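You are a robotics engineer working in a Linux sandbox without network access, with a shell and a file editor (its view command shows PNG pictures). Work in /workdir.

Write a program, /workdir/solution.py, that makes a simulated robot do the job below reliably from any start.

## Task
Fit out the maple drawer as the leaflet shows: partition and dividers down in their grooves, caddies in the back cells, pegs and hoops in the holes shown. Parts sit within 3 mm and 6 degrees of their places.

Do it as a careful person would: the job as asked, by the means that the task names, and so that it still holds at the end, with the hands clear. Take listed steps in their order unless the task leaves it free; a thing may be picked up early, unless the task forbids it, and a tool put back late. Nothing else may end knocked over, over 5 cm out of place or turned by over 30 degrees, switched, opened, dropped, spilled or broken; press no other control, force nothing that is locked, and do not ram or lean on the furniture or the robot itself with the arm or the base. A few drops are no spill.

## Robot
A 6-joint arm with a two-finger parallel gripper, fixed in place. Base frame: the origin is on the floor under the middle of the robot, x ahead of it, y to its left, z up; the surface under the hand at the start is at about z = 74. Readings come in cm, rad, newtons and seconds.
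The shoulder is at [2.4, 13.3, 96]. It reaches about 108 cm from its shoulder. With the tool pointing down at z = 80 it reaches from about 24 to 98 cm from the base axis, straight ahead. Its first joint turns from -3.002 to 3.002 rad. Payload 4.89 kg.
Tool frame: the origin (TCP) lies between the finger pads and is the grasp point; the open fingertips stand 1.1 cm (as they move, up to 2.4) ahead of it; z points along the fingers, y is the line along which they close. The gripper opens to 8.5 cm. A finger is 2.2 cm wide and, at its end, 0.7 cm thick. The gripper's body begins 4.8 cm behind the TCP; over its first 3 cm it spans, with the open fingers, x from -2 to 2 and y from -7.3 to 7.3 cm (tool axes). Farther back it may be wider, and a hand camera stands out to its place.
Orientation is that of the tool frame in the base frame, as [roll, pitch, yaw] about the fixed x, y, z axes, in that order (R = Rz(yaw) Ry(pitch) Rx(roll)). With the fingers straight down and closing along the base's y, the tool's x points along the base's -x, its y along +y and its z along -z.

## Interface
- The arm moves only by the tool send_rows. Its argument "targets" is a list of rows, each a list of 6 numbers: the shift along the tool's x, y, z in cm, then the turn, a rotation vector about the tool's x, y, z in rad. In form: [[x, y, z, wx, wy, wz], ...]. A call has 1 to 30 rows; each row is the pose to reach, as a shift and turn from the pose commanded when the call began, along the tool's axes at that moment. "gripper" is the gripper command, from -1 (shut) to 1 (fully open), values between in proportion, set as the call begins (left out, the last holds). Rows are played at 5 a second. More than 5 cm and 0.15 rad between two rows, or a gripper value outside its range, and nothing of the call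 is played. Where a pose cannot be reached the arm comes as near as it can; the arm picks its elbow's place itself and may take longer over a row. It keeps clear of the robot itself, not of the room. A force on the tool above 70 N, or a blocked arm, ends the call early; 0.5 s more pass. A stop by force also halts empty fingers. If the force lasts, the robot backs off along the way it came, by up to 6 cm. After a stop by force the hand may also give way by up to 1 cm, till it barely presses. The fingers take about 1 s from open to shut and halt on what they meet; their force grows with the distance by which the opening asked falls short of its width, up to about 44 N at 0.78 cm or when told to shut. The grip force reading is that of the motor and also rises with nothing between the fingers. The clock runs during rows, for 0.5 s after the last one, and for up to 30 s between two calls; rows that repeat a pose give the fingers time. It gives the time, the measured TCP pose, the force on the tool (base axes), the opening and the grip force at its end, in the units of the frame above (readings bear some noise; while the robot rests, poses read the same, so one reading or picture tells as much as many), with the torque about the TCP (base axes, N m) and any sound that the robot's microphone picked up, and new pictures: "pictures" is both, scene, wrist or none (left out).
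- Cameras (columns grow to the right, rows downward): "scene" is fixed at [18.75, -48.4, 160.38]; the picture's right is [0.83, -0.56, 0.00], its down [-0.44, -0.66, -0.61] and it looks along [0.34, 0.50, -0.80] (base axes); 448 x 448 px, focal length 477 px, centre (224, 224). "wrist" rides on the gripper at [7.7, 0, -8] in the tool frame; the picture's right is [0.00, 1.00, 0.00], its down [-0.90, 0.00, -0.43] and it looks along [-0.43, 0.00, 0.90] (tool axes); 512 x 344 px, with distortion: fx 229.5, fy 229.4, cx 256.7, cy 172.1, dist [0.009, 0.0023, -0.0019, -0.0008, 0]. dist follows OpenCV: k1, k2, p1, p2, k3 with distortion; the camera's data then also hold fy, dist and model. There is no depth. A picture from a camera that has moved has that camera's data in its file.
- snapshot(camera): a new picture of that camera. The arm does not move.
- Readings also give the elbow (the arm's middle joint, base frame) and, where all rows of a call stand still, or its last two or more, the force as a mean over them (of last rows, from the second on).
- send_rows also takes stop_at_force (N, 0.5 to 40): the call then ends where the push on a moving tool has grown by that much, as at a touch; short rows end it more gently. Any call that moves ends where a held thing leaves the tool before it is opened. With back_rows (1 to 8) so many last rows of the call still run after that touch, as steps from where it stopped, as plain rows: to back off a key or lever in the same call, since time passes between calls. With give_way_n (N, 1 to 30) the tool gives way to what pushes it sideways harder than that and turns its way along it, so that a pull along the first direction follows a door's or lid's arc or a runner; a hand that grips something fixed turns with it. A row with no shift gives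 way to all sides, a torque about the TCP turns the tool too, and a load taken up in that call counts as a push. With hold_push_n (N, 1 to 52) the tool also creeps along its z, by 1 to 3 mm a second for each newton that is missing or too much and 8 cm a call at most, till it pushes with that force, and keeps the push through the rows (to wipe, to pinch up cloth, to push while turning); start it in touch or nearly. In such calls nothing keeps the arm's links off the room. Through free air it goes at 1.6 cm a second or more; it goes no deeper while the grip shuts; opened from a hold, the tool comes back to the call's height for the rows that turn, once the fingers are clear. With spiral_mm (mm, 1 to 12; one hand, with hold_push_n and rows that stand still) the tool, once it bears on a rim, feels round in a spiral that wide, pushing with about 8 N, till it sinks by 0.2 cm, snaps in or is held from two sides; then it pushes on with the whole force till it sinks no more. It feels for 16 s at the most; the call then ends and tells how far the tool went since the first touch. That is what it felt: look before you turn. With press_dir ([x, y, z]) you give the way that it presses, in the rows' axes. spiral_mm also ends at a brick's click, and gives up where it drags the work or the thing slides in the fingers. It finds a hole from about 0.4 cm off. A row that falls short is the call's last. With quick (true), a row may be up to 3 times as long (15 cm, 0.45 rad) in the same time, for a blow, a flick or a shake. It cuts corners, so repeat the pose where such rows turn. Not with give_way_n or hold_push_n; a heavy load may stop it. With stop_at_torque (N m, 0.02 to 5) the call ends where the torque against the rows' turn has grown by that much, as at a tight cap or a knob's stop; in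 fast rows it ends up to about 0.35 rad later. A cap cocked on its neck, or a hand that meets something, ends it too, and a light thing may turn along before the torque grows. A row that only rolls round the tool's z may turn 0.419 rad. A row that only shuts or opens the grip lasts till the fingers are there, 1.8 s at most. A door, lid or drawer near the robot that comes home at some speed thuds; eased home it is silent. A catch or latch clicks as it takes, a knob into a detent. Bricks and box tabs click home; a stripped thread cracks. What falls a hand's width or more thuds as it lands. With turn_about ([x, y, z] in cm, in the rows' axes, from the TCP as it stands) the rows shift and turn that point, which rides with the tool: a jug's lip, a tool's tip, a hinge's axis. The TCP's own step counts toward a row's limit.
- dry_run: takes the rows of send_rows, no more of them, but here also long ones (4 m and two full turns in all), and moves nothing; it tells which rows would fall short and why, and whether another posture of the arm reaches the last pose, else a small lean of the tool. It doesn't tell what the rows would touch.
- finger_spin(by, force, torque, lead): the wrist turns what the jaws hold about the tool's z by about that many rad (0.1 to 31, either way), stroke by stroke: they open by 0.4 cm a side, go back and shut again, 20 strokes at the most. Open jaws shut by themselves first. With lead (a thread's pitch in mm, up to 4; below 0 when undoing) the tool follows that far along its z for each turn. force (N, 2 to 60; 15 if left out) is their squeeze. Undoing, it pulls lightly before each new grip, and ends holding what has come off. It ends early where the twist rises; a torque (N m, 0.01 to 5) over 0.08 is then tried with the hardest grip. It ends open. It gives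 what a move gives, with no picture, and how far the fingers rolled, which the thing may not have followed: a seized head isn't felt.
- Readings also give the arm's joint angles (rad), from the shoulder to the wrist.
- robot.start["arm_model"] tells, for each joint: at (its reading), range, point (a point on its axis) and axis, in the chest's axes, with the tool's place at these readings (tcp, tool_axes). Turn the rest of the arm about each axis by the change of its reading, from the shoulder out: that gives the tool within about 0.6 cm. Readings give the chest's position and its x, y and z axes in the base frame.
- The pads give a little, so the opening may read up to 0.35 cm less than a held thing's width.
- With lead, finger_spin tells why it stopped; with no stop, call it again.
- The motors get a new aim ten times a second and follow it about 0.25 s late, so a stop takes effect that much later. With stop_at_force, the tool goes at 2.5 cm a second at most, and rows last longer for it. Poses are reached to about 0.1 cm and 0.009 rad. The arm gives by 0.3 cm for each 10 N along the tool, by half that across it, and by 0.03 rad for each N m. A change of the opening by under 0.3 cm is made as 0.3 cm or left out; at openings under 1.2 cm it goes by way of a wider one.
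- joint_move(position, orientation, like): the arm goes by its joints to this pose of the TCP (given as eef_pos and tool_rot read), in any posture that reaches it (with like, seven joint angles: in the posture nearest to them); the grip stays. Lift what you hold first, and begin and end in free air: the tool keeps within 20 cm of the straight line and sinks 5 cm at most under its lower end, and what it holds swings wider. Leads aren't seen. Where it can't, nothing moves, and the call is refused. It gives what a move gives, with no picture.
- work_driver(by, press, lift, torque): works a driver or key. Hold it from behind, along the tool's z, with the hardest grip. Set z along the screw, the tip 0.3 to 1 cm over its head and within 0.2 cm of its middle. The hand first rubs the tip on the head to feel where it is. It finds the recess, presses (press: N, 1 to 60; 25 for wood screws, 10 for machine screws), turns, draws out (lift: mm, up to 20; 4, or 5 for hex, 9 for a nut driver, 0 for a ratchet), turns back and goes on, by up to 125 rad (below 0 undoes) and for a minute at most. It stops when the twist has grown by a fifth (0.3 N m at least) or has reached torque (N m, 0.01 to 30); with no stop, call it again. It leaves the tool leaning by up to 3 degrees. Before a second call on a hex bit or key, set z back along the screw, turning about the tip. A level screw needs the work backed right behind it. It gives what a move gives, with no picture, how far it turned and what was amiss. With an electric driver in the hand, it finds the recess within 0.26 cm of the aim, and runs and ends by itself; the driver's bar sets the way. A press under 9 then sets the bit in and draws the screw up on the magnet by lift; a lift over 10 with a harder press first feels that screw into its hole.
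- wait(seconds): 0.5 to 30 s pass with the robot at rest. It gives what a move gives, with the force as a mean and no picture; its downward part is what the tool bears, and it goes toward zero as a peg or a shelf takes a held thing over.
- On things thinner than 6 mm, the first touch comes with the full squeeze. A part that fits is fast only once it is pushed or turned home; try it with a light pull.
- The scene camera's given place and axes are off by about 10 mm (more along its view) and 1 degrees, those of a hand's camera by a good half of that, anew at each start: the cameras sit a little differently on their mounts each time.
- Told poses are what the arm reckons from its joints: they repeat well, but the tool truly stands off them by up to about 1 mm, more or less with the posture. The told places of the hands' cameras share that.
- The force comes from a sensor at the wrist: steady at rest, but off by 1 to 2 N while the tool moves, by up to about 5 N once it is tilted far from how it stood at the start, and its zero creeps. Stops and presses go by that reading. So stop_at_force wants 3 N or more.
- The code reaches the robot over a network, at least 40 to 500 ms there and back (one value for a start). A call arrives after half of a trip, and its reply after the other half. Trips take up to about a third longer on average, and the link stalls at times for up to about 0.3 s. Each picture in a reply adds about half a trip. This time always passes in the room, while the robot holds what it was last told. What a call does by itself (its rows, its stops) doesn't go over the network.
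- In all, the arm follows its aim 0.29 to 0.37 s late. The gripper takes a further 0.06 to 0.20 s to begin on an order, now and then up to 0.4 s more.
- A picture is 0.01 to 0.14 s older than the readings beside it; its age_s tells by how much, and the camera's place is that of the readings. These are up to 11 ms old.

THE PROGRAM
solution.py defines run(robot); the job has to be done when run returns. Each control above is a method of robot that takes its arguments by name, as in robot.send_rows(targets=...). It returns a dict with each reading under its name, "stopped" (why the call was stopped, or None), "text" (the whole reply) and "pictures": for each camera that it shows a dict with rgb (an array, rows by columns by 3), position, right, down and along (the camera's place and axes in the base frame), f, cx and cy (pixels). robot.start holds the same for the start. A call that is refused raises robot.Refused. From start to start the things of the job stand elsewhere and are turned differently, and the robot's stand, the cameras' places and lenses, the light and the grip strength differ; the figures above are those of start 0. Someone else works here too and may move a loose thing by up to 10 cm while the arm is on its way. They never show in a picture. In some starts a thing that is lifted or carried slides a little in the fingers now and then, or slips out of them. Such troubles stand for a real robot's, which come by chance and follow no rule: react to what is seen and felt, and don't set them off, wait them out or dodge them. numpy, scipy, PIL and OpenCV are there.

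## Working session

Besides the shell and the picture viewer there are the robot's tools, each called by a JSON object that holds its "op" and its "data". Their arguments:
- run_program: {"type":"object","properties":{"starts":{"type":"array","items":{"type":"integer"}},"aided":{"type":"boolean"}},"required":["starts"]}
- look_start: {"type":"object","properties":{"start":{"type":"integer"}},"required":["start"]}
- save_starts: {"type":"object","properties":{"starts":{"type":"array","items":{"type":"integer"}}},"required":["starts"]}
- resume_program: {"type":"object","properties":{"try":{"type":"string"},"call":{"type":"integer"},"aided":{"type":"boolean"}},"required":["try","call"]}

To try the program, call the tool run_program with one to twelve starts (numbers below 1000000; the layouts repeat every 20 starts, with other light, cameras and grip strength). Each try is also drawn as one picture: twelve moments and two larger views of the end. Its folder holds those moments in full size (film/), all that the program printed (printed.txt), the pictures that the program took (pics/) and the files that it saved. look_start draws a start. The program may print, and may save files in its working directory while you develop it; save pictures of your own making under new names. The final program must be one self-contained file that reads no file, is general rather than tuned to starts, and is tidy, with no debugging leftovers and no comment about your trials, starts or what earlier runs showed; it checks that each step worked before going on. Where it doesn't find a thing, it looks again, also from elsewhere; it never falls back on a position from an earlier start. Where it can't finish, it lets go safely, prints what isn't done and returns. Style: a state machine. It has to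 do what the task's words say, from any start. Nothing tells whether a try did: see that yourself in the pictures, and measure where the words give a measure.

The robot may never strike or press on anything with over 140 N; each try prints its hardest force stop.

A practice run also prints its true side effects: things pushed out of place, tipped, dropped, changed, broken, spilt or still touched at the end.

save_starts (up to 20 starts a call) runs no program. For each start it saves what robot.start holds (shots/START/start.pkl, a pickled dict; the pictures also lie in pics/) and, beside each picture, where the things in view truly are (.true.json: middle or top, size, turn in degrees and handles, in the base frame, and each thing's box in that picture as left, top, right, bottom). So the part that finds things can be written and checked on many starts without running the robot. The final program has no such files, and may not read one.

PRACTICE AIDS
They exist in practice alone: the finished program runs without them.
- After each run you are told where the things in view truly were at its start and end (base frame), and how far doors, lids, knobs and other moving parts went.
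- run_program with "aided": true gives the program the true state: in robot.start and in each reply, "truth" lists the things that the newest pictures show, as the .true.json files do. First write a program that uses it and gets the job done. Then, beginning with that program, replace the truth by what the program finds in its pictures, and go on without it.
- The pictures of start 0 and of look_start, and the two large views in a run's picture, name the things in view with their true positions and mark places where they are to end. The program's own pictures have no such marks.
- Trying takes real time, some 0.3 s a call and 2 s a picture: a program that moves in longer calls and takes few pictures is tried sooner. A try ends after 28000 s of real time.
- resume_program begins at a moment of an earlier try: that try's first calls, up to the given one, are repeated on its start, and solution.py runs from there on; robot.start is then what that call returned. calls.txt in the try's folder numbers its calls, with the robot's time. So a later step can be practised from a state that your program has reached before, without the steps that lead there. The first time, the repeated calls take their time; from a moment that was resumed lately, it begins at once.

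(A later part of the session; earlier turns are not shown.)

View /workdir/dev/t.png

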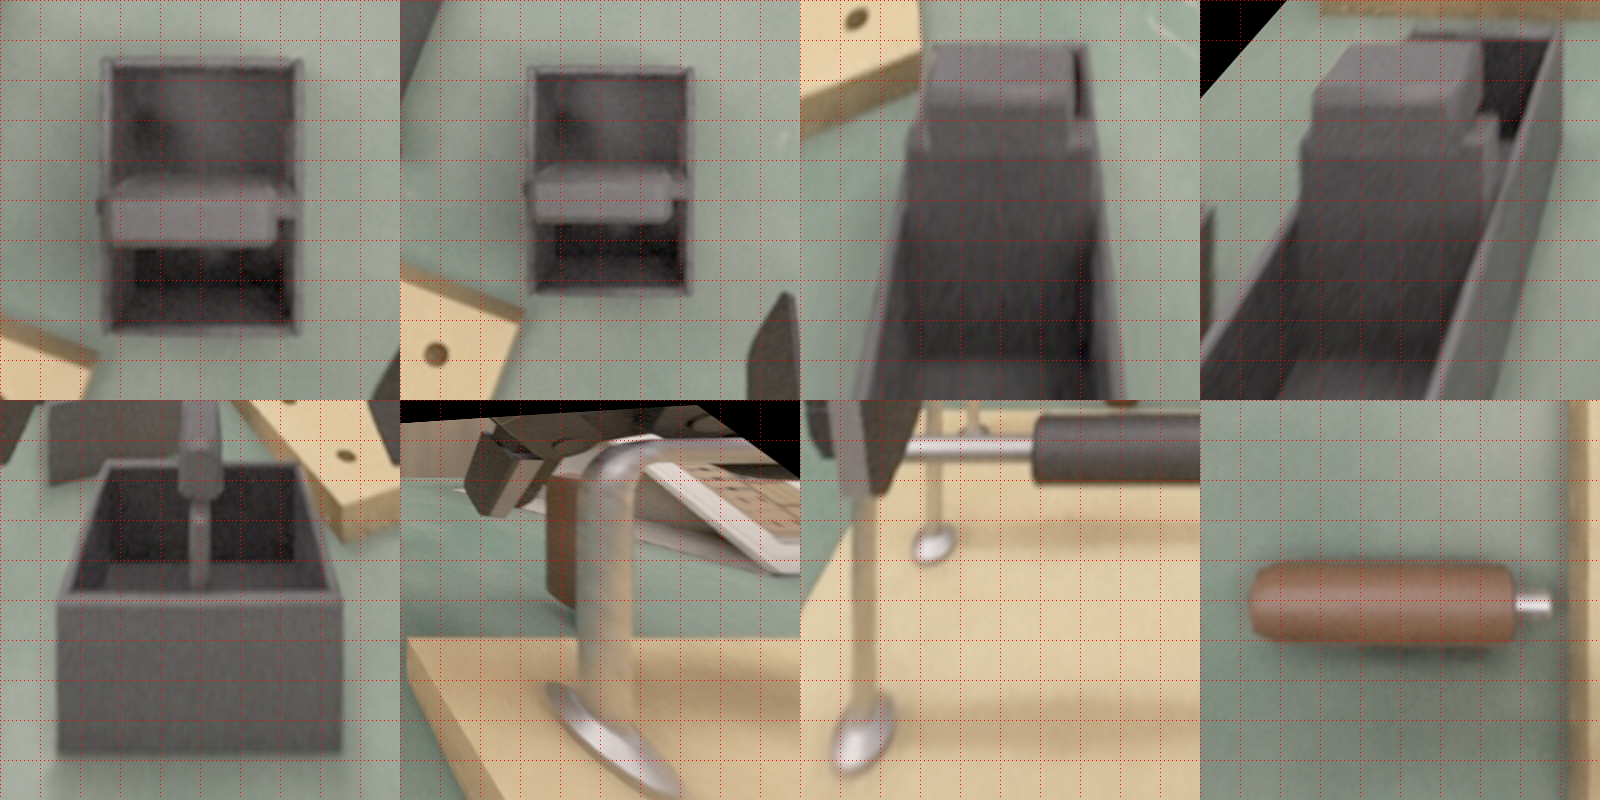

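```bash
cd /workdir; ls; ls dev runs; cat dev/base2.py; cat dev/cal0.py
```

```text
dev
pics
runs
shots
solution.py
start0
dev:
a1.py
base.py
base2.py
c0.npy
cal0.py
col.py
geo.py
kin.py
m1.py
m2.py
m3.py
m_a.png
m_b.png
mont.py
show.py
t.png
t1.png
t2.png
t3.png
t4.png
w_a.png
w_b.png

runs:
002_start1
003_start0
004_start0
005_start100
005_start101
005_start102
005_start103
005_start104
005_start105
005_start106
005_start107
005_start108
005_start109
006_start0
import numpy as np, cv2, pickle, json
from scipy.spatial.transform import Rotation as Rot
def Rof(rpy): return Rot.from_euler('xyz', rpy).as_matrix()
DOWN=np.array([[-1.,0,0],[0,1,0],[0,0,-1]])
def Rz(a): return Rot.from_rotvec([0,0,a]).as_matrix()
def Ry(a): return Rot.from_rotvec([0,a,0]).as_matrix()
def Rx(a): return Rot.from_rotvec([a,0,0]).as_matrix()
class Arm:
    def __init__(s,robot):
        s.r=robot; s.last=robot.start; s.p=np.array(s.last['eef_pos']); s.R=Rof(s.last['tool_rot']); s.n=0; s.log=[]; s.all=[]
    def go(s,p,R=None,step=4.0,hold=2,**kw):
        p=np.array(p,float); R=s.R if R is None else R
        d=s.R.T@(p-s.p); w=Rot.from_matrix(s.R.T@R).as_rotvec()
        n=int(max(1,np.ceil(np.linalg.norm(d)/step),np.ceil(np.linalg.norm(w)/0.14)))
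        assert n+hold<=30
        rows=[list(np.r_[d,w]*min(1,(i+1)/n)) for i in range(n+hold)]
        s.last=s.r.send_rows(targets=[[float(v) for v in r] for r in rows],**kw)
        if s.last['stopped']:
            s.p=np.array(s.last['eef_pos']); s.R=Rof(s.last['tool_rot'])
        else: s.p,s.R=p,R
        s.all.append((p,R,{k:v for k,v in s.last.items() if k!="pictures"}))
        if s.last.get('pictures'): s.log.append(s.last)
        return s.last
    def save(s): pickle.dump(s.all,open("all.pkl","wb")); pickle.dump(s.log,open('log.pkl','wb'))
def cam_at(c,R):
    return np.array(c,float)-R@np.array([7.7,0,-8])
import sys; sys.path.insert(0,'dev')
from base import *
from scipy.optimize import least_squares
from scipy import ndimage as ndi
np.set_printoptions(precision=3,suppress=True,linewidth=200)
def holes(rgb):
    g=rgb.astype(np.float32).mean(2)
    bg=cv2.morphologyEx(cv2.GaussianBlur(g,(0,0),1.0),cv2.MORPH_CLOSE,cv2.getStructuringElement(cv2.MORPH_ELLIPSE,(21,21)))
    d=1-g/np.maximum(bg,1)
    lab,n=ndi.label(d>0.3); out=[]
    for i,sl in enumerate(ndi.find_objects(lab),1):
        m=lab[sl]==i; a=m.sum()
        if a<6 or a>250: continue
        y0,y1,x0,x1=sl[0].start-2,sl[0].stop+2,sl[1].start-2,sl[1].stop+2
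        if y0<0 or x0<0 or y1>g.shape[0] or x1>g.shape[1]: continue
        w=d[y0:y1,x0:x1]; w=np.clip((w-0.15)/(0.7*w.max()-0.15+1e-6),0,1)
        if w[0].max()>.3 or w[-1].max()>.3 or w[:,0].max()>.3 or w[:,-1].max()>.3: continue
        yy,xx=np.mgrid[y0:y1,x0:x1]
        out.append([(w*xx).sum()/w.sum(),(w*yy).sum()/w.sum(),w.sum()])
    return np.array(out).reshape(-1,3)
def camRT(pic,c):
    R=np.array([pic['right'],pic['down'],pic['along']]).T
    u,_,vt=np.linalg.svd(R); R=u@vt
    return R@Rot.from_rotvec(c[3:6]).as_matrix(), np.array(pic['position'])+R@c[:3]
def proj(pic,c,X):
    R,t=camRT(pic,c); P=(np.asarray(X,float)-t)@R; x=P[...,0]/P[...,2]; y=P[...,1]/P[...,2]
    k1,k2,p1,p2,k3=pic['dist']; r2=x*x+y*y; s=1+k1*r2+k2*r2*r2
    fs=1+(c[6] if len(c)>6 else 0); du,dv=(c[7:9] if len(c)>7 else (0,0))
    return np.stack([pic['cx']+du+fs*pic['f']*(x*s+2*p1*x*y+p2*(r2+2*x*x)),pic['cy']+dv+fs*pic['fy']*(y*s+p1*(r2+2*y*y)+2*p2*x*y)],-1)
def rayc(pic,c,uv):
    K=np.array([[pic['f'],0,pic['cx']],[0,pic['fy'],pic['cy']],[0,0,1]])
    uv=np.array(uv,float).reshape(-1,1,2)
    if len(c)>7: K[0,2]+=c[7];K[1,2]+=c[8];K[0,0]*=1+c[6];K[1,1]*=1+c[6]
    n=cv2.undistortPoints(uv,K,np.array(pic['dist']))[:,0]
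    R,t=camRT(pic,c); return t,np.c_[n,np.ones(len(n))]@R.T
def onz(pic,c,uv,z):
    t,r=rayc(pic,c,uv); return t+r*((z-t[2])/r[:,2:])
def grid(d,px=4.3,py=4.0):
    i,j=np.mgrid[0:6,0:4]; L=np.stack([(i.ravel()-2.5)*py,(j.ravel()-1.5)*px,0*i.ravel()],1)
    return L@Rz(d[3]).T+d[:3]
if __name__=='__main__':
    L=pickle.load(open('runs/006_start0/log.pkl','rb'))[:14]+pickle.load(open('runs/004_start0/log.pkl','rb'))[:3]
    P=[l['pictures']['wrist'] for l in L]; H=[holes(p['rgb']) for p in P]
    X=onz(P[0],np.zeros(6),H[0][:,:2],76); print(X[(abs(X[:,0]-52)<13)&(abs(X[:,1]-5)<9)][:8])
    G=grid(np.array([53.5,5,76.2,0])); obs=[]
    for k,(p,h) in enumerate(zip(P,H)):
        X=onz(p,np.zeros(6),h[:,:2],76); D=np.linalg.norm(G[:,None]-X[None],axis=2)
        m=np.where(D.min(1)<1.6)[0]; obs.append((m,h[D.argmin(1)[m]]))
    for nc in (6,):
        def res(x): 
            G=grid(x[:4],x[4],x[5]); return np.concatenate([(proj(p,x[6:],G[m])-h[:,:2]).ravel() for p,(m,h) in zip(P,obs)])
        s=least_squares(res,np.r_[52.5,5,76,0,4.3,4,np.zeros(nc)],loss='soft_l1',f_scale=0.3); x=s.x; print(x, np.median(abs(s.fun)))
    G=grid(x[:4],x[4],x[5])
    for p,(m,h) in zip(P,obs):
        e=onz(p,x[6:],h[:,:2],x[2])-G[m]; print(len(m),np.median(e,0)[:2],e.std(0)[:2])
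    np.save('dev/c0.npy',x)
```

View /workdir/start0/pics/000_scene.png

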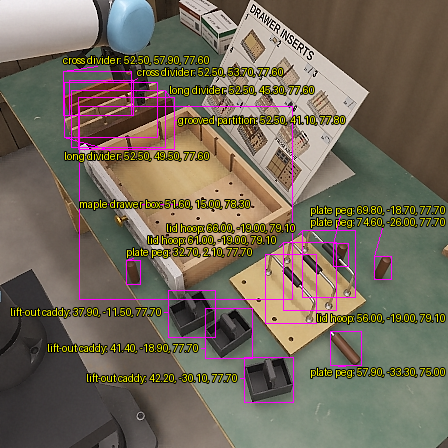

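```bash
cd /workdir; cat dev/show.py dev/kin.py dev/m1.py; python dev/show.py 005_start100 "[1,2,3,4,7,8,9,5]" 1 3; python -c "
import json,pickle
s=pickle.load(open('shots/0/start.pkl','rb'))
print({k:(v if k not in ('pictures','text') else '..') for k,v in s.items()})
print(open('shots/0/pics/'+[f for f in __import__('os').listdir('shots/0/pics') if 'true' in f][0]).read()[:1500])
"
```

```text
import pickle,cv2,numpy as np,sys
run=sys.argv[1]; idx=eval(sys.argv[2]); sc=float(sys.argv[3]) if len(sys.argv)>3 else 1; cols=int(sys.argv[4]) if len(sys.argv)>4 else 3
L=pickle.load(open(f'runs/{run}/log.pkl','rb'))
ims=[]
for i in idx:
    im=np.ascontiguousarray(L[i]['pictures']['wrist']['rgb'][:,:,::-1])
    im=cv2.resize(im,None,fx=sc,fy=sc,interpolation=cv2.INTER_CUBIC)
    cv2.putText(im,str(i),(5,25),0,0.8,(0,255,255),2); ims.append(im)
while len(ims)%cols: ims.append(ims[0]*0)
cv2.imwrite('dev/t.png',np.vstack([np.hstack(ims[i:i+cols]) for i in range(0,len(ims),cols)]))
import numpy as np, pickle
from scipy.spatial.transform import Rotation as Rot
d=pickle.load(open('shots/0/start.pkl','rb')); M=d['arm_model']
def fk(q,M=M):
    T=np.eye(4); pts=[]
    for i in range(7):
        ax=np.array(M['axis'][i]); p=np.array(M['point'][i])
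        pts.append(T[:3,:3]@p+T[:3,3])
        if not ax.any(): continue
        R=Rot.from_rotvec(ax/np.linalg.norm(ax)*(q[i]-M['at'][i])).as_matrix()
        A=np.eye(4);A[:3,:3]=R;A[:3,3]=p-R@p; T=T@A
    return T[:3,:3]@M['tcp']+T[:3,3], T[:3,:3]@np.array(M['tool_axes']).T, np.array(pts)
if __name__=='__main__':
    np.set_printoptions(precision=2,suppress=True)
    for q in ([0,0,0,0,0,0,0],[0,0,0,np.pi/2,np.pi/2,np.pi/2,0],[-0.541, 1.072, 0.0, 0.051, 0.867, 1.726, -0.522]):
        print(*fk(q),sep='\n')
from cal0 import *
x=np.load('dev/c0.npy'); c=x[6:]
A=[l['pictures']['wrist'] for l in pickle.load(open('runs/004_start0/log.pkl','rb'))]
B=[l['pictures']['wrist'] for l in pickle.load(open('runs/006_start0/log.pkl','rb'))]
def sample(p,X):
    uv=proj(p,c,X).astype(np.float32)
    return cv2.remap(p['rgb'],uv[...,0],uv[...,1],cv2.INTER_CUBIC)
def sweep(ps,xr,yr,zs):
    xx,yy=np.meshgrid(np.arange(*xr,0.03),np.arange(*yr,0.03)); out=[]
    for z in zs:
        I=[sample(p,np.stack([xx,yy,z+0*xx],-1)).astype(float).mean(2) for p in ps]
        I=[(i-i.mean())/i.std() for i in I]; out.append(np.mean([np.mean(I[0]*i) for i in I[1:]]))
    k=int(np.argmax(out)); return zs[k],out[k]
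def edges(p,a,b,z,across=0.15,th=6):
    a=np.array(a,float);b=np.array(b,float); n=int(np.linalg.norm(b-a)/0.01); t=np.linspace(0,1,n); d=(b-a)/np.linalg.norm(b-a); nn=np.array([-d[1],d[0]])
    S=a+t[None,:,None]*(b-a)+np.linspace(-across,across,9)[:,None,None]*nn
    I=sample(p,np.dstack([S,np.full(S.shape[:2],z)])).astype(float).mean(0)
    g=np.linalg.norm(ndi.gaussian_filter1d(I,4,axis=0,order=1),axis=1)*10
    k=[i for i in range(1,n-1) if g[i]>g[i-1] and g[i]>=g[i+1] and g[i]>th and g[i]==g[max(0,i-15):i+15].max()]
    ax=int(abs(d[1])>abs(d[0]))
    return [round(float((a+t[i]*(b-a))[ax]),2) for i in k]
if __name__=='__main__':
    print('wall top',sweep([A[4],A[3],B[16]],(47,51),(33.9,35.2),np.arange(80,83,0.05)))
    for z in (80.9,81.0,81.2,81.4):
        print(z,'outer y+',edges(A[4],(52,33),(52,37),z),edges(A[5],(50,33),(50,37),z),edges(A[1],(47,33),(47,37),z))
{'stopped': None, 'text': '..', 'clock': 0.0, 'eef_pos': [48.19, 25.43, 101.44], 'tool_rot': [-3.142, 0.0, -3.141], 'wrist_force': [0.0, 0.0, 0.0], 'wrist_torque': [0.0, 0.0, 0.0], 'width': 8.53, 'gripper_force': 0.0, 'joint angles': [0.267, 0.009, 0.0, 1.895, 1.904, 1.571, 0.267], 'elbow': [6.2, 0.81, 138.51], 'chest position': [-0.01, 0.01, 96.02], 'chest axes': [[1.0, 0.0, 0.0], [0.0, 1.0, 0.0], [0.0, 0.0, 1.0]], 'pictures': '..', 'arm_model': {'at': [0.26704, 0.00925, 0.0, 1.8956, 1.90468, 1.57097, 0.26651], 'range': [[-2.96706, 2.96706], [-1.65806, 1.95477], [0.0, 0.0], [0.03491, 2.86234], [-1.15192, 4.76475], [-2.96706, 2.96706], [-3.05433, 3.05433]], 'point': [[6.0, 0.0, 0.0], [2.36, 13.31, 0.0], [2.36, 13.31, 0.0], [6.2, 0.78, 42.5], [41.92, 10.55, 29.64], [38.56, 22.8, 29.64], [48.21, 25.44, 19.64]], 'axis': [[0.0, 0.0, 1.0], [-0.2638, 0.9646, 0.0], [0.0, 0.0, 0.0], [-0.2638, 0.9646, 0.0], [0.2638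, -0.9646, 0.0], [-0.9646, -0.2638, 0.0003], [-0.0003, -0.0002, -1.0]], 'slides': [False, False, False, False, False, False, False], 'tcp': [48.2, 25.43, 5.43], 'tool_axes': [[-1.0, -0.0006, 0.0003], [-0.0006, 1.0, -0.0002], [-0.0003, -0.0002, -1.0]]}}
{"time_s": 0.0, "things": [{"name": "maple drawer box", "centre": [51.6, 15.0, 78.3], "size": [43.0, 31.8, 8.6], "yaw": -90.0, "tilt": 0, "foot_top_z": [74.0, 82.6], "box": [-7, 16, 372, 251]}, {"name": "grooved partition", "centre": [52.5, 41.1, 77.8], "size": [26.0, 1.2, 6.0], "yaw": 0.0, "tilt": 0, "foot_top_z": [74.8, 80.8], "box": [343, 56, 408, 227]}, {"name": "long divider", "centre": [52.5, 45.3, 77.6], "size": [26.0, 0.8, 5.6], "yaw": 0.0, "tilt": 0, "foot_top_z": [74.8, 80.4], "box": [368, 55, 444, 237]}, {"name": "cross divider", "centre": [52.5, 53.7, 77.6], "size": [19.6, 0.8, 5.6], "yaw": 0.0, "tilt": 0, "foot_top_z": [74.8, 80.4], "box": [425, 81, 507, 221]}, {"name": "long divider", "centre": [52.5, 49.5, 77.6], "size": [26.0, 0.8, 5.6], "yaw": 0.0, "tilt": 0, "foot_top_z": [74.8, 80.4], "box": [392, 55, 482, 237]}, {"name": "cross divider", "centre": [52.5, 57.9, 77.6], "size": [19.6, 0.8, 5.6], "yaw": 0.0, "tilt": 0, "foot_top_z": [74.8, 80.4], "box": [452, 81, 517, 221]}, {"name": "plate peg", "centre": [32.7, 2.1, 77.7], "size": [2.0, 2.0, 7.5], "yaw": -155.0, "tilt": 0, "foot_top_z": [74.0, 81.5], "box": [44, -5, 79, 4]}, {"name": "plate peg", "centre": [74.6, -26.0, 77.7], "size": [2.0, 2.0, 7.5], "yaw": 91.0, "tilt": 0, "foot_top_z": [74.0, 81.5]}, {"name": "plate peg", "centre": [69.8, -18.7, 77.7], "size": [2.0, 2.0, 7.5], "yaw": -12.0, "tilt": 0, "foot_top_z": [74.0, 81.5], "box": [-4, 229, 36, 263]}, {"name": "plate peg", "centre": [57.9, -33.3, 75.
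```

View /workdir/dev/t.png

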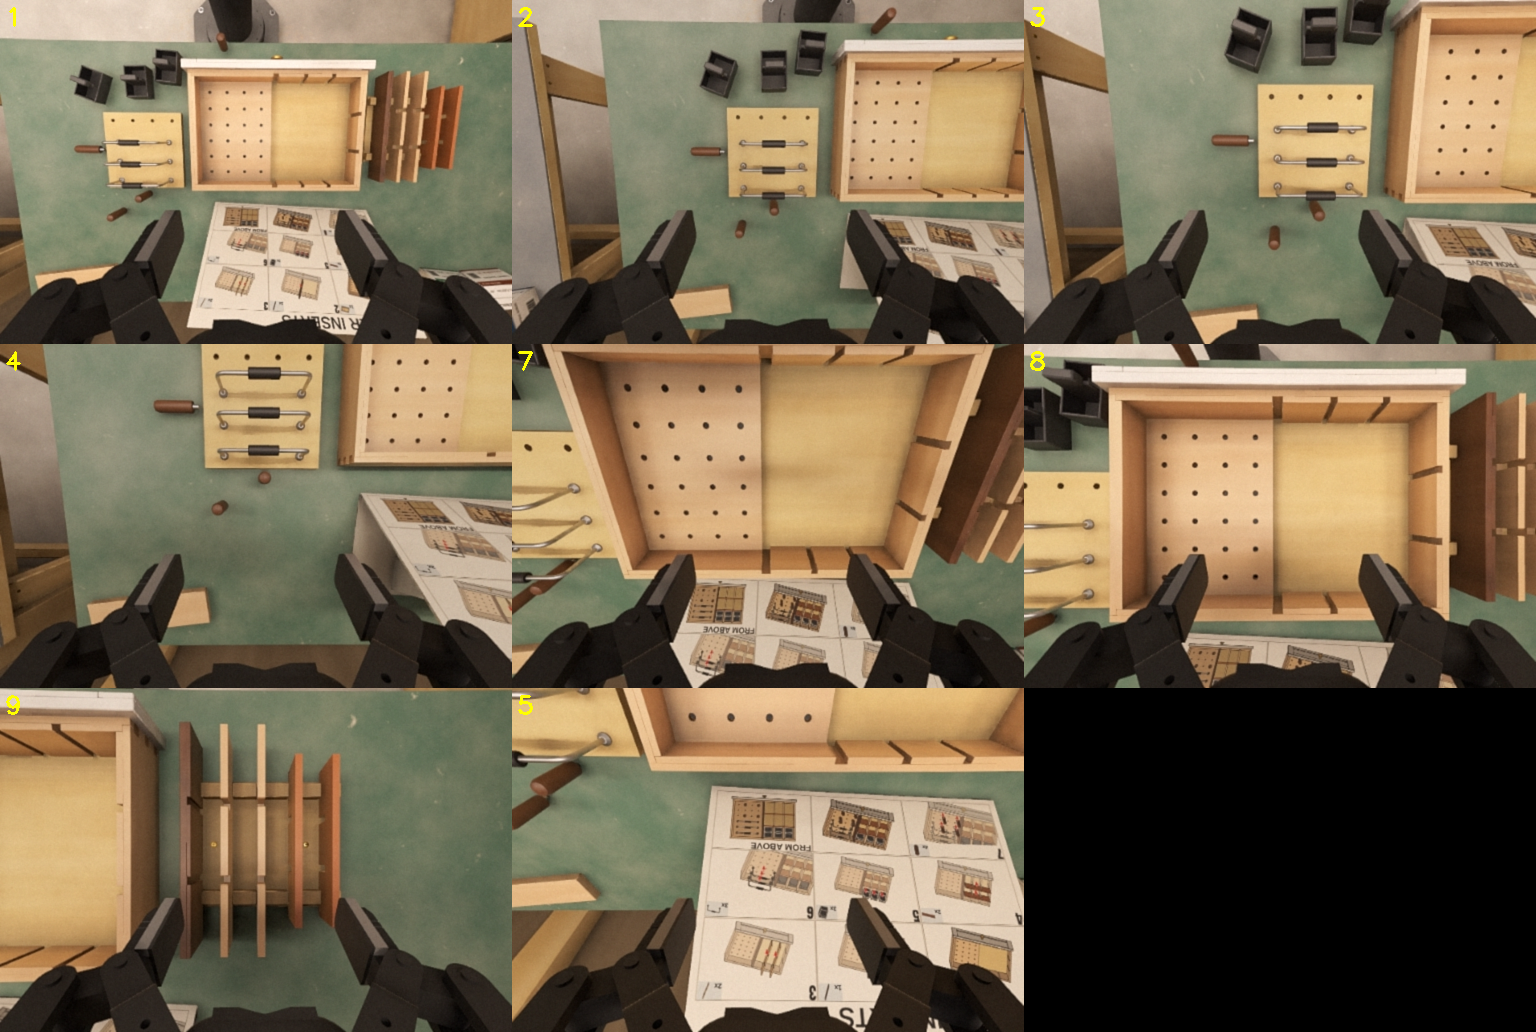

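```bash
cd /workdir; cat dev/a1.py; cat solution.py | tail -40; cat runs/005_start100/calls.txt | cut -c1-200; python - <<'E'
import json,glob
for k in range(20):
    seen={}
    for f in glob.glob(f'shots/{k}/pics/*true.json'):
        for t in json.load(open(f))['things']:
            seen[(t['name'],tuple(t['centre']))]=t
    print(k, [(n.split()[-1][:4],c[0],c[1],c[2],t['yaw']) for (n,c),t in sorted(seen.items()) if 'divider' not in n and 'hoop' not in n])
E
```

```text
import sys; sys.path.insert(0,'dev')
from base import *
from kin import fk
np.set_printoptions(precision=3,suppress=True,linewidth=200)
A=pickle.load(open('runs/006_start0/all.pkl','rb'))
last=None
for i,(p,R,r) in enumerate(A):
    if i>=23 and r['joint angles']!=last: print(i,r['joint angles'],r['eef_pos'],r['tool_rot'])
    last=r['joint angles']
print(A[23][2]['text'])
print(A[7][2]['text'])
import glob
Q=[np.array(r['joint angles']) for p,R,r in A]
for f in glob.glob('runs/005*/log.pkl')+['runs/004_start0/log.pkl']:
    pass
L=pickle.load(open('runs/004_start0/log.pkl','rb'))
Q+= [np.array(r['joint angles']) for r in L]
Q=np.unique(np.array(Q),axis=0)
for j in (0,1,3,4,5,6):
    q=np.unique(Q[:,j]); st=np.arange(0.0015,0.02,0.000002)
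    sc=np.abs(np.exp(2j*np.pi*q[None]/st[:,None]).mean(1)); k=sc.argmax(); print(j,len(q),st[k],sc[k])
        s.last=s.r.send_rows(targets=[[float(v) for v in r] for r in rows],**kw)
        if s.last['stopped']:
            s.p=np.array(s.last['eef_pos']); s.R=Rof(s.last['tool_rot'])
        else: s.p,s.R=p,R
        s.all.append((p,R,{k:v for k,v in s.last.items() if k!="pictures"}))
        if s.last.get('pictures'): s.log.append(s.last)
        return s.last
    def save(s): pickle.dump(s.all,open("all.pkl","wb")); pickle.dump(s.log,open('log.pkl','wb'))
def cam_at(c,R):
    return np.array(c,float)-R@np.array([7.7,0,-8])
def view(a,target,dist,yaw,pitch,roll=0,pics='wrist'):
    R=Rz(yaw)@Ry(pitch)@Rx(roll)@DOWN
    ax=R@np.array([-0.30,0,0.954])
    c=np.array(target)-dist*ax
    p=cam_at(c,R)
    a.go(p,R,pictures=pics,hold=3)
def run(robot):
    a=Arm(robot)
    H=[52.5,5.5,76]
    a.go([50,10,100],DOWN)
    for yaw,pitch,roll,d in [(0,0.3,0,27),(0,-0.2,0,27),(0.8,0.2,0,27),(1.57,0,0,25),(1.57,0.5,0,27),(2.4,0.2,0,27),(3.0,0.2,0,27),(1.57,0.2,0.4,27),(0,0.2,0.4,30),(0,0.2,-0.4,30),(-0.8,0.2,0,35),(-1.57,0.0,0,25),(-1.57,0.45,0,22),(0,0.2,0,22)]:
        view(a,H,d,yaw,pitch,roll)
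    for t,yaw,pitch in [([62,22,80],0,0.445),([43,22,80],0,0.445),([52,32,80],1.57,0.445),([52,45,80],1.57,0.445),([52,55,80],1.57,0.445),([52,58,78],1.57,0.9),([52,43,78],1.57,0.8)]:
        view(a,t,20,yaw,pitch)
    a.go([50,25,100],DOWN)
    p=np.array([52,22,88.]); a.go(p,DOWN)
    for k in range(8): a.go(p+[0.03*(k+1),0,0],DOWN,hold=1)
    for k in range(8): a.go(p+[0.24-0.03*(k+1),0,0],DOWN,hold=1)
    for k in range(6): a.go(p+[0,0.03*(k+1),0],DOWN,hold=1)
    for k in range(6): a.go(p,Rz(0.001*(k+1))@DOWN,hold=1)
    for k in range(6): a.go(p,Rz(0.006-0.001*(k+1))@DOWN,hold=1)
    for k in range(6): a.go(p,Ry(0.001*(k+1))@DOWN,hold=1)
    for k in range(8): a.go(p-[0,0,k+1],DOWN,hold=1)
    a.go(p,DOWN)
    a.go([40,-10,105],DOWN)
    a.go([35,-25,125],Rz(-0.6)@DOWN,pictures='both')
    for g in (0.5,0,-0.3,-0.6,-0.8,-1): a.go(a.p,gripper=g,hold=4,pictures='both')
    a.go(a.p,Rz(0.97)@DOWN,pictures='both')
    a.go(a.p,gripper=1,hold=5,pictures='both')
    a.save()
1 1.2 s send_rows
2 3.9 s send_rows
3 7.0 s send_rows
4 9.1 s send_rows
5 11.3 s send_rows
6 14.3 s send_rows
7 16.3 s send_rows
8 19.1 s send_rows
9 21.4 s send_rows
10 24.6 s send_rows
0 [('part', 52.5, 41.1, 77.8, 0.0), ('cadd', 37.9, -11.5, 77.7, -95.0), ('cadd', 41.4, -18.9, 77.7, -89.0), ('cadd', 42.2, -30.1, 77.7, -111.0), ('box', 51.6, 15.0, 78.3, -90.0), ('peg', 32.7, 2.1, 77.7, -155.0), ('peg', 57.9, -33.3, 75.0, -1.0), ('peg', 69.8, -18.7, 77.7, -12.0), ('peg', 74.6, -26.0, 77.7, 91.0)]
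1 [('part', 52.5, 41.1, 77.8, 0.0), ('cadd', 37.7, -28.9, 77.7, 9.0), ('cadd', 40.9, -16.7, 77.7, -99.0), ('cadd', 56.3, -36.3, 77.7, -122.0), ('box', 51.6, 15.0, 78.3, -90.0), ('peg', 72.8, -10.2, 77.7, -120.0), ('peg', 73.1, -14.5, 77.7, -115.0), ('peg', 74.1, 2.4, 77.7, 128.0), ('peg', 74.2, -5.2, 77.7, 55.0)]
2 [('part', 62.5, 36.1, 77.8, 0.0), ('cadd', 51.1, -40.8, 77.7, -3.0), ('cadd', 51.1, -18.1, 77.7, 68.0), ('cadd', 65.8, -42.2, 77.7, -3.0), ('box', 60.3, 9.6, 78.3, -90.0), ('peg', 42.7, -15.8, 77.7, 75.0), ('peg', 46.9, -29.3, 77.7, -120.0), ('peg', 76.2, -39.3, 77.7, -167.0), ('peg', 87.6, -21.6, 77.7, -166.0)]
3 [('part', 57.5, 36.1, 77.8, 0.0), ('cadd', 44.9, -26.8, 77.7, -168.0), ('cadd', 47.5, -17.3, 77.7, -82.0), ('cadd', 68.6, -39.6, 77.7, -142.0), ('box', 54.6, 9.3, 78.3, -90.0), ('peg', 40.2, -35.5, 77.7, 47.0), ('peg', 50.9, -36.0, 77.7, 10.0), ('peg', 74.4, -4.7, 77.7, -41.0), ('peg', 78.1, -9.4, 77.7, 46.0)]
4 [('part', 72.5, 31.1, 77.8, 0.0), ('cadd', 58.5, -24.2, 77.7, 103.0), ('cadd', 60.9, -39.6, 77.7, 52.0), ('cadd', 82.9, -47.2, 77.7, -110.0), ('box', 71.6, 5.0, 78.3, -90.0), ('peg', 56.8, -32.6, 77.7, -89.0), ('peg', 63.9, -46.9, 77.7, 26.0), ('peg', 67.2, -19.5, 77.7, 139.0), ('peg', 99.4, -26.5, 77.7, 162.0)]
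5 [('part', 67.5, 46.1, 77.8, 0.0), ('cadd', 53.0, -6.4, 77.7, -96.0), ('cadd', 53.3, -35.2, 77.7, 23.0), ('cadd', 57.0, -18.3, 77.7, -101.0), ('box', 65.6, 20.3, 78.3, -92.0), ('peg', 49.2, -13.7, 77.7, 124.0), ('peg', 71.2, -28.6, 77.7, 96.0), ('peg', 72.5, -35.4, 77.7, -17.0), ('peg', 86.4, -16.0, 77.7, 6.0)]
6 [('part', 57.5, 36.1, 77.8, 0.0), ('cadd', 45.0, -17.2, 77.7, -79.0), ('cadd', 46.7, -26.7, 77.7, -74.0), ('cadd', 47.1, -38.6, 77.7, 158.0), ('box', 59.4, 9.4, 78.3, -91.0), ('peg', 38.1, -23.6, 77.7, -32.0), ('peg', 39.8, -38.7, 77.7, -52.0), ('peg', 78.8, -14.7, 77.7, -10.0), ('peg', 83.1, -16.1, 77.7, 91.0)]
7 [('part', 62.5, 36.1, 77.8, 0.0), ('cadd', 47.4, -34.5, 77.7, 80.0), ('cadd', 49.6, -18.3, 77.7, -34.0), ('cadd', 65.1, -43.2, 77.7, -88.0), ('box', 61.6, 10.0, 78.3, -90.0), ('peg', 71.6, -35.2, 77.7, -167.0), ('peg', 81.6, -10.8, 77.7, 127.0), ('peg', 82.2, -5.9, 77.7, -56.0), ('peg', 88.3, -21.4, 77.7, -12.0)]
8 [('part', 72.5, 31.1, 77.8, 0.0), ('cadd', 59.2, -20.9, 77.7, -91.0), ('cadd', 60.8, -38.3, 77.7, -92.0), ('cadd', 61.4, -30.3, 77.7, 89.0), ('box', 72.3, 5.0, 78.3, 90.0), ('peg', 67.8, -45.1, 77.7, 171.0), ('peg', 79.2, -43.1, 77.7, -72.0), ('peg', 92.2, -42.0, 77.7, -155.0), ('peg', 97.1, -13.5, 77.7, -136.0)]
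9 [('part', 62.5, 36.1, 77.8, 0.0), ('cadd', 47.9, -29.5, 77.7, -61.0), ('cadd', 49.0, -39.1, 77.7, -72.0), ('cadd', 50.2, -16.5, 77.7, -90.0), ('box', 60.6, 9.6, 78.3, -90.0), ('peg', 58.2, -39.3, 77.7, -67.0), ('peg', 63.4, -41.3, 77.7, -73.0), ('peg', 74.0, -38.5, 75.0, -179.0), ('peg', 83.7, -7.1, 77.7, 104.0)]
10 [('part', 57.5, 36.1, 77.8, 0.0), ('cadd', 42.9, -26.6, 77.7, -105.0), ('cadd', 45.2, -16.5, 77.7, -90.0), ('cadd', 60.1, -43.9, 77.7, -65.0), ('box', 56.6, 10.0, 78.3, -90.0), ('peg', 47.3, -41.3, 77.7, -63.0), ('peg', 78.5, -1.1, 77.7, -114.0), ('peg', 78.8, -10.2, 77.7, 153.0), ('peg', 80.4, -26.9, 77.7, -55.0)]
11 [('part', 62.5, 31.1, 77.8, 0.0), ('cadd', 45.8, -40.2, 77.7, 147.0), ('cadd', 48.0, -30.5, 77.7, 75.0), ('cadd', 49.9, -22.1, 77.7, -81.0), ('box', 60.8, 4.7, 78.3, -90.0), ('peg', 53.3, -48.0, 77.7, -179.0), ('peg', 56.4, -43.4, 77.7, 103.0), ('peg', 70.8, -44.3, 77.7, 106.0), ('peg', 91.6, -27.1, 77.7, 52.0)]
12 [('part', 62.5, 46.1, 77.8, 0.0), ('cadd', 47.2, -21.9, 77.7, 101.0), ('cadd', 52.4, -7.4, 77.7, -86.0), ('cadd', 54.8, -33.4, 77.7, -149.0), ('box', 59.6, 20.7, 78.3, -89.0), ('peg', 44.8, -5.5, 77.7, 86.0), ('peg', 56.0, -16.0, 77.7, -169.0), ('peg', 63.0, -28.7, 77.7, 20.0), ('peg', 84.5, -14.2, 77.7, 34.0)]
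13 [('part', 67.5, 36.1, 77.8, 0.0), ('cadd', 55.0, -17.5, 77.7, -95.0), ('cadd', 55.2, -24.8, 77.7, -90.0), ('cadd', 86.8, -38.2, 77.7, 138.0), ('box', 64.7, 10.1, 78.3, -92.0), ('peg', 52.1, -38.8, 77.7, 133.0), ('peg', 52.4, -34.0, 77.7, 161.0), ('peg', 57.3, -33.9, 77.7, 57.0), ('peg', 61.4, -43.1, 77.7, 38.0)]
14 [('part', 67.5, 41.1, 77.8, 0.0), ('cadd', 53.3, -27.8, 77.7, 0.0), ('cadd', 53.5, -39.9, 77.7, -151.0), ('cadd', 64.2, -36.1, 77.7, 33.0), ('box', 61.5, 14.7, 78.3, -87.0), ('peg', 49.9, -20.5, 77.7, -124.0), ('peg', 54.8, -14.9, 77.7, -41.0), ('peg', 57.7, -19.7, 77.7, 123.0), ('peg', 58.8, -15.3, 77.7, 83.0)]
15 [('part', 62.5, 46.1, 77.8, 0.0), ('cadd', 46.3, -14.4, 77.7, -90.0), ('cadd', 68.0, -33.2, 77.7, -53.0), ('cadd', 89.9, -6.4, 77.7, 15.0), ('box', 61.0, 20.1, 78.3, -86.0), ('peg', 49.4, -28.4, 77.7, 84.0), ('peg', 56.8, -13.4, 77.7, 123.0), ('peg', 66.7, -27.5, 75.0, 151.0), ('peg', 82.0, -5.7, 77.7, -4.0)]
16 [('part', 57.5, 31.1, 77.8, 0.0), ('cadd', 44.1, -23.0, 77.7, -86.0), ('cadd', 45.2, -31.8, 77.7, 73.0), ('cadd', 48.5, -41.8, 77.7, -118.0), ('box', 56.9, 5.0, 78.3, -92.0), ('peg', 36.7, -10.4, 77.7, -41.0), ('peg', 76.5, 2.4, 77.7, -109.0), ('peg', 78.8, -19.5, 77.7, 5.0), ('peg', 84.9, -24.9, 77.7, -84.0)]
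17 [('part', 52.5, 36.1, 77.8, 0.0), ('cadd', 37.4, -24.7, 77.7, -108.0), ('cadd', 38.1, -34.2, 77.7, -73.0), ('cadd', 60.9, -41.1, 77.7, -124.0), ('box', 53.2, 9.9, 78.3, -91.0), ('peg', 36.8, -15.6, 77.7, -174.0), ('peg', 42.0, -15.1, 77.7, 166.0), ('peg', 46.8, -18.6, 77.7, 38.0), ('peg', 73.8, -23.3, 77.7, -75.0)]
18 [('part', 72.5, 31.1, 77.8, 0.0), ('cadd', 59.2, -21.1, 77.7, -85.0), ('cadd', 60.6, -29.9, 77.7, -10.0), ('cadd', 63.5, -42.9, 77.7, -78.0), ('box', 71.6, 5.0, 78.3, -90.0), ('peg', 52.3, -9.7, 77.7, -150.0), ('peg', 54.6, -41.3, 77.7, 134.0), ('peg', 72.8, -45.2, 77.7, 149.0), ('peg', 91.3, 11.7, 77.7, 116.0)]
19 [('part', 52.5, 36.1, 77.8, 0.0), ('cadd', 36.7, -17.0, 77.7, 2.0), ('cadd', 38.8, -34.9, 77.7, 93.0), ('cadd', 58.5, -41.3, 77.7, -51.0), ('box', 50.5, 10.4, 78.3, -90.0), ('peg', 34.3, -27.8, 77.7, -132.0), ('peg', 40.0, -24.7, 77.7, 149.0), ('peg', 42.4, -18.6, 77.7, 60.0), ('peg', 72.0, 5.3, 77.7, -151.0)]
```

```bash
cd /workdir; python - <<'E'
import pickle,numpy as np
np.set_printoptions(precision=3,suppress=True,linewidth=200)
for k in range(20):
    s=pickle.load(open(f'shots/{k}/start.pkl','rb'));M=s['arm_model']
    print(k,s['chest position'],np.array(s['chest axes'])[0],M['point'][0],s['eef_pos'],s['tool_rot'],s['joint angles'])
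p=s['pictures']['wrist']; print({k:v for k,v in p.items() if k!='rgb'})
A=pickle.load(open('runs/006_start0/all.pkl','rb')); print(A[5][2]['text'])
E
```

```text
0 [-0.01, 0.01, 96.02] [1. 0. 0.] [6.0, 0.0, 0.0] [48.19, 25.43, 101.44] [-3.142, 0.0, -3.141] [0.267, 0.009, 0.0, 1.895, 1.904, 1.571, 0.267]
1 [-0.01, -0.03, 95.98] [1. 0. 0.] [6.0, 0.0, 0.0] [40.75, -23.61, 106.67] [3.141, 0.0, -3.14] [-0.922, -0.209, 0.0, 1.951, 1.744, 1.571, -0.923]
2 [0.0, 0.01, 96.0] [1. 0. 0.] [6.0, 0.0, 0.0] [48.71, 32.88, 106.35] [-3.142, 0.0, 3.142] [0.405, 0.089, 0.0, 1.681, 1.772, 1.571, 0.403]
3 [-0.0, 0.01, 95.99] [1. 0. 0.] [6.0, 0.0, 0.0] [51.95, 18.68, 105.33] [3.142, 0.0, -3.14] [0.113, -0.009, 0.0, 1.81, 1.801, 1.571, 0.112]
4 [-0.0, 0.02, 96.0] [1. 0. 0.] [6.0, 0.0, 0.0] [53.4, 17.06, 105.42] [3.142, 0.0, 3.141] [0.077, 0.009, 0.0, 1.789, 1.799, 1.571, 0.077]
5 [0.0, 0.03, 95.99] [1. 0. 0.] [6.0, 0.0, 0.0] [39.73, 24.26, 109.02] [3.14, 0.0, 3.141] [0.295, -0.23, 0.0, 1.908, 1.679, 1.571, 0.295]
6 [-0.01, 0.02, 96.0] [1. 0. 0.] [6.0, 0.0, 0.0] [49.88, -36.49, 105.39] [-3.141, 0.0, 3.142] [-0.93, 0.169, 0.0, 1.614, 1.785, 1.571, -0.93]
7 [-0.0, 0.01, 95.99] [1. 0. 0.] [6.0, 0.0, 0.0] [49.04, 41.97, 104.36] [-3.141, 0.0, -3.142] [0.548, 0.246, 0.0, 1.546, 1.794, 1.571, 0.548]
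8 [0.02, -0.02, 96.0] [1. 0. 0.] [6.0, 0.0, 0.0] [57.52, -2.87, 106.59] [-3.14, 0.0, 3.141] [-0.318, 0.033, 0.0, 1.737, 1.768, 1.573, -0.318]
9 [0.02, 0.01, 96.0] [1. 0. 0.] [6.0, 0.0, 0.0] [46.25, -25.85, 100.14] [-3.141, -0.002, -3.142] [-0.853, -0.014, 0.0, 1.955, 1.939, 1.573, -0.853]
10 [-0.01, -0.01, 95.99] [1. 0. 0.] [6.0, 0.0, 0.0] [54.83, 11.52, 100.63] [-3.141, 0.0, -3.14] [-0.038, 0.037, 0.0, 1.888, 1.927, 1.571, -0.04]
11 [-0.0, 0.01, 96.01] [1. 0. 0.] [6.0, 0.0, 0.0] [53.87, 15.48, 108.5] [3.141, 0.0, -3.142] [0.044, -0.007, 0.0, 1.726, 1.719, 1.571, 0.044]
12 [-0.0, 0.0, 95.99] [1. 0. 0.] [6.0, 0.0, 0.0] [40.47, -29.17, 108.14] [3.141, 0.0, -3.14] [-1.004, -0.133, 0.0, 1.852, 1.719, 1.571, -1.005]
13 [-0.0, 0.01, 96.0] [1. 0. 0.] [6.0, 0.0, 0.0] [56.02, 2.17, 105.97] [3.141, 0.002, 3.14] [-0.227, -0.002, 0.0, 1.787, 1.787, 1.571, -0.225]
14 [-0.01, 0.01, 95.98] [1. 0. 0.] [6.0, 0.0, 0.0] [44.11, -25.37, 108.1] [-3.14, 0.0, -3.142] [-0.885, -0.119, 0.0, 1.84, 1.723, 1.571, -0.885]
15 [-0.0, -0.0, 96.0] [1. 0. 0.] [6.0, 0.0, 0.0] [54.54, -10.85, 103.78] [-3.142, 0.0, -3.141] [-0.492, 0.003, 0.0, 1.84, 1.841, 1.571, -0.494]
16 [0.03, -0.0, 95.99] [1. 0. 0.] [6.0, 0.0, 0.0] [33.56, -40.84, 110.68] [-3.14, 0.0, -3.141] [-1.253, -0.038, 0.0, 1.702, 1.663, 1.571, -1.253]
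17 [-0.01, 0.01, 96.01] [1. 0. 0.] [6.0, 0.0, 0.0] [55.0, 10.7, 101.61] [-3.141, 0.0, -3.141] [-0.056, 0.028, 0.0, 1.871, 1.899, 1.571, -0.056]
18 [0.0, 0.01, 95.99] [1. 0. 0.] [6.0, 0.0, 0.0] [58.95, -6.37, 103.29] [-3.141, 0.0, 3.14] [-0.374, 0.093, 0.0, 1.758, 1.85, 1.571, -0.372]
19 [0.01, -0.0, 96.0] [1. 0. 0.] [6.0, 0.0, 0.0] [42.67, 20.36, 107.27] [-3.141, 0.002, -3.142] [0.182, -0.215, 0.0, 1.941, 1.728, 1.571, 0.182]
{'position': array([ 34.98,  20.38, 115.19]), 'right': array([-0.,  1., -0.]), 'down': array([0.902, 0.   , 0.431]), 'along': array([ 0.431,  0.   , -0.902]), 'f': 229.5, 'cx': 256.7, 'cy': 172.1, 'fy': 229.4, 'dist': array([ 0.009,  0.002, -0.002, -0.001,  0.   ]), 'model': 'radial', 'age_s': 0.024}
clock: 14.7
eef_pos: [52.51, 13.6, 91.81]
tool_rot: [3.14, -0.499, -1.571]
wrist_force: [0.2, -2.7, -0.9]
mean force: [0.15, -2.49, -0.86]
wrist_torque: [0.32, 0.0, -0.07]
width: 8.53
gripper_force: 0.0
joint angles: [0.241, 0.227, 0.0, 1.972, 2.068, 2.054, -1.297]
elbow: [15.1, 2.99, 137.41]
joints allow a turn about the tool's z of: [4.363, -1.745]
chest position: [-0.01, 0.01, 96.02]
chest axes: [[1.0, 0.0, 0.0], [0.0, 1.0, 0.0], [0.0, 0.0, 1.0]]
```

```bash
cd /workdir; python - <<'E'
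import pickle,numpy as np,cv2
L=pickle.load(open('runs/006_start0/log.pkl','rb'))
ims=[np.ascontiguousarray(L[i]['pictures']['wrist']['rgb'][:,:,::-1]) for i in (22,24,25,26)]
sc=[cv2.resize(L[i]['pictures']['scene']['rgb'][:,:,::-1],(512,512)) for i in (25,28)]
print(len(L))
cv2.imwrite('dev/t.png',np.vstack([np.hstack(ims[:2]),np.hstack(ims[2:]),np.hstack(sc)]))
E
```

```text
30
```

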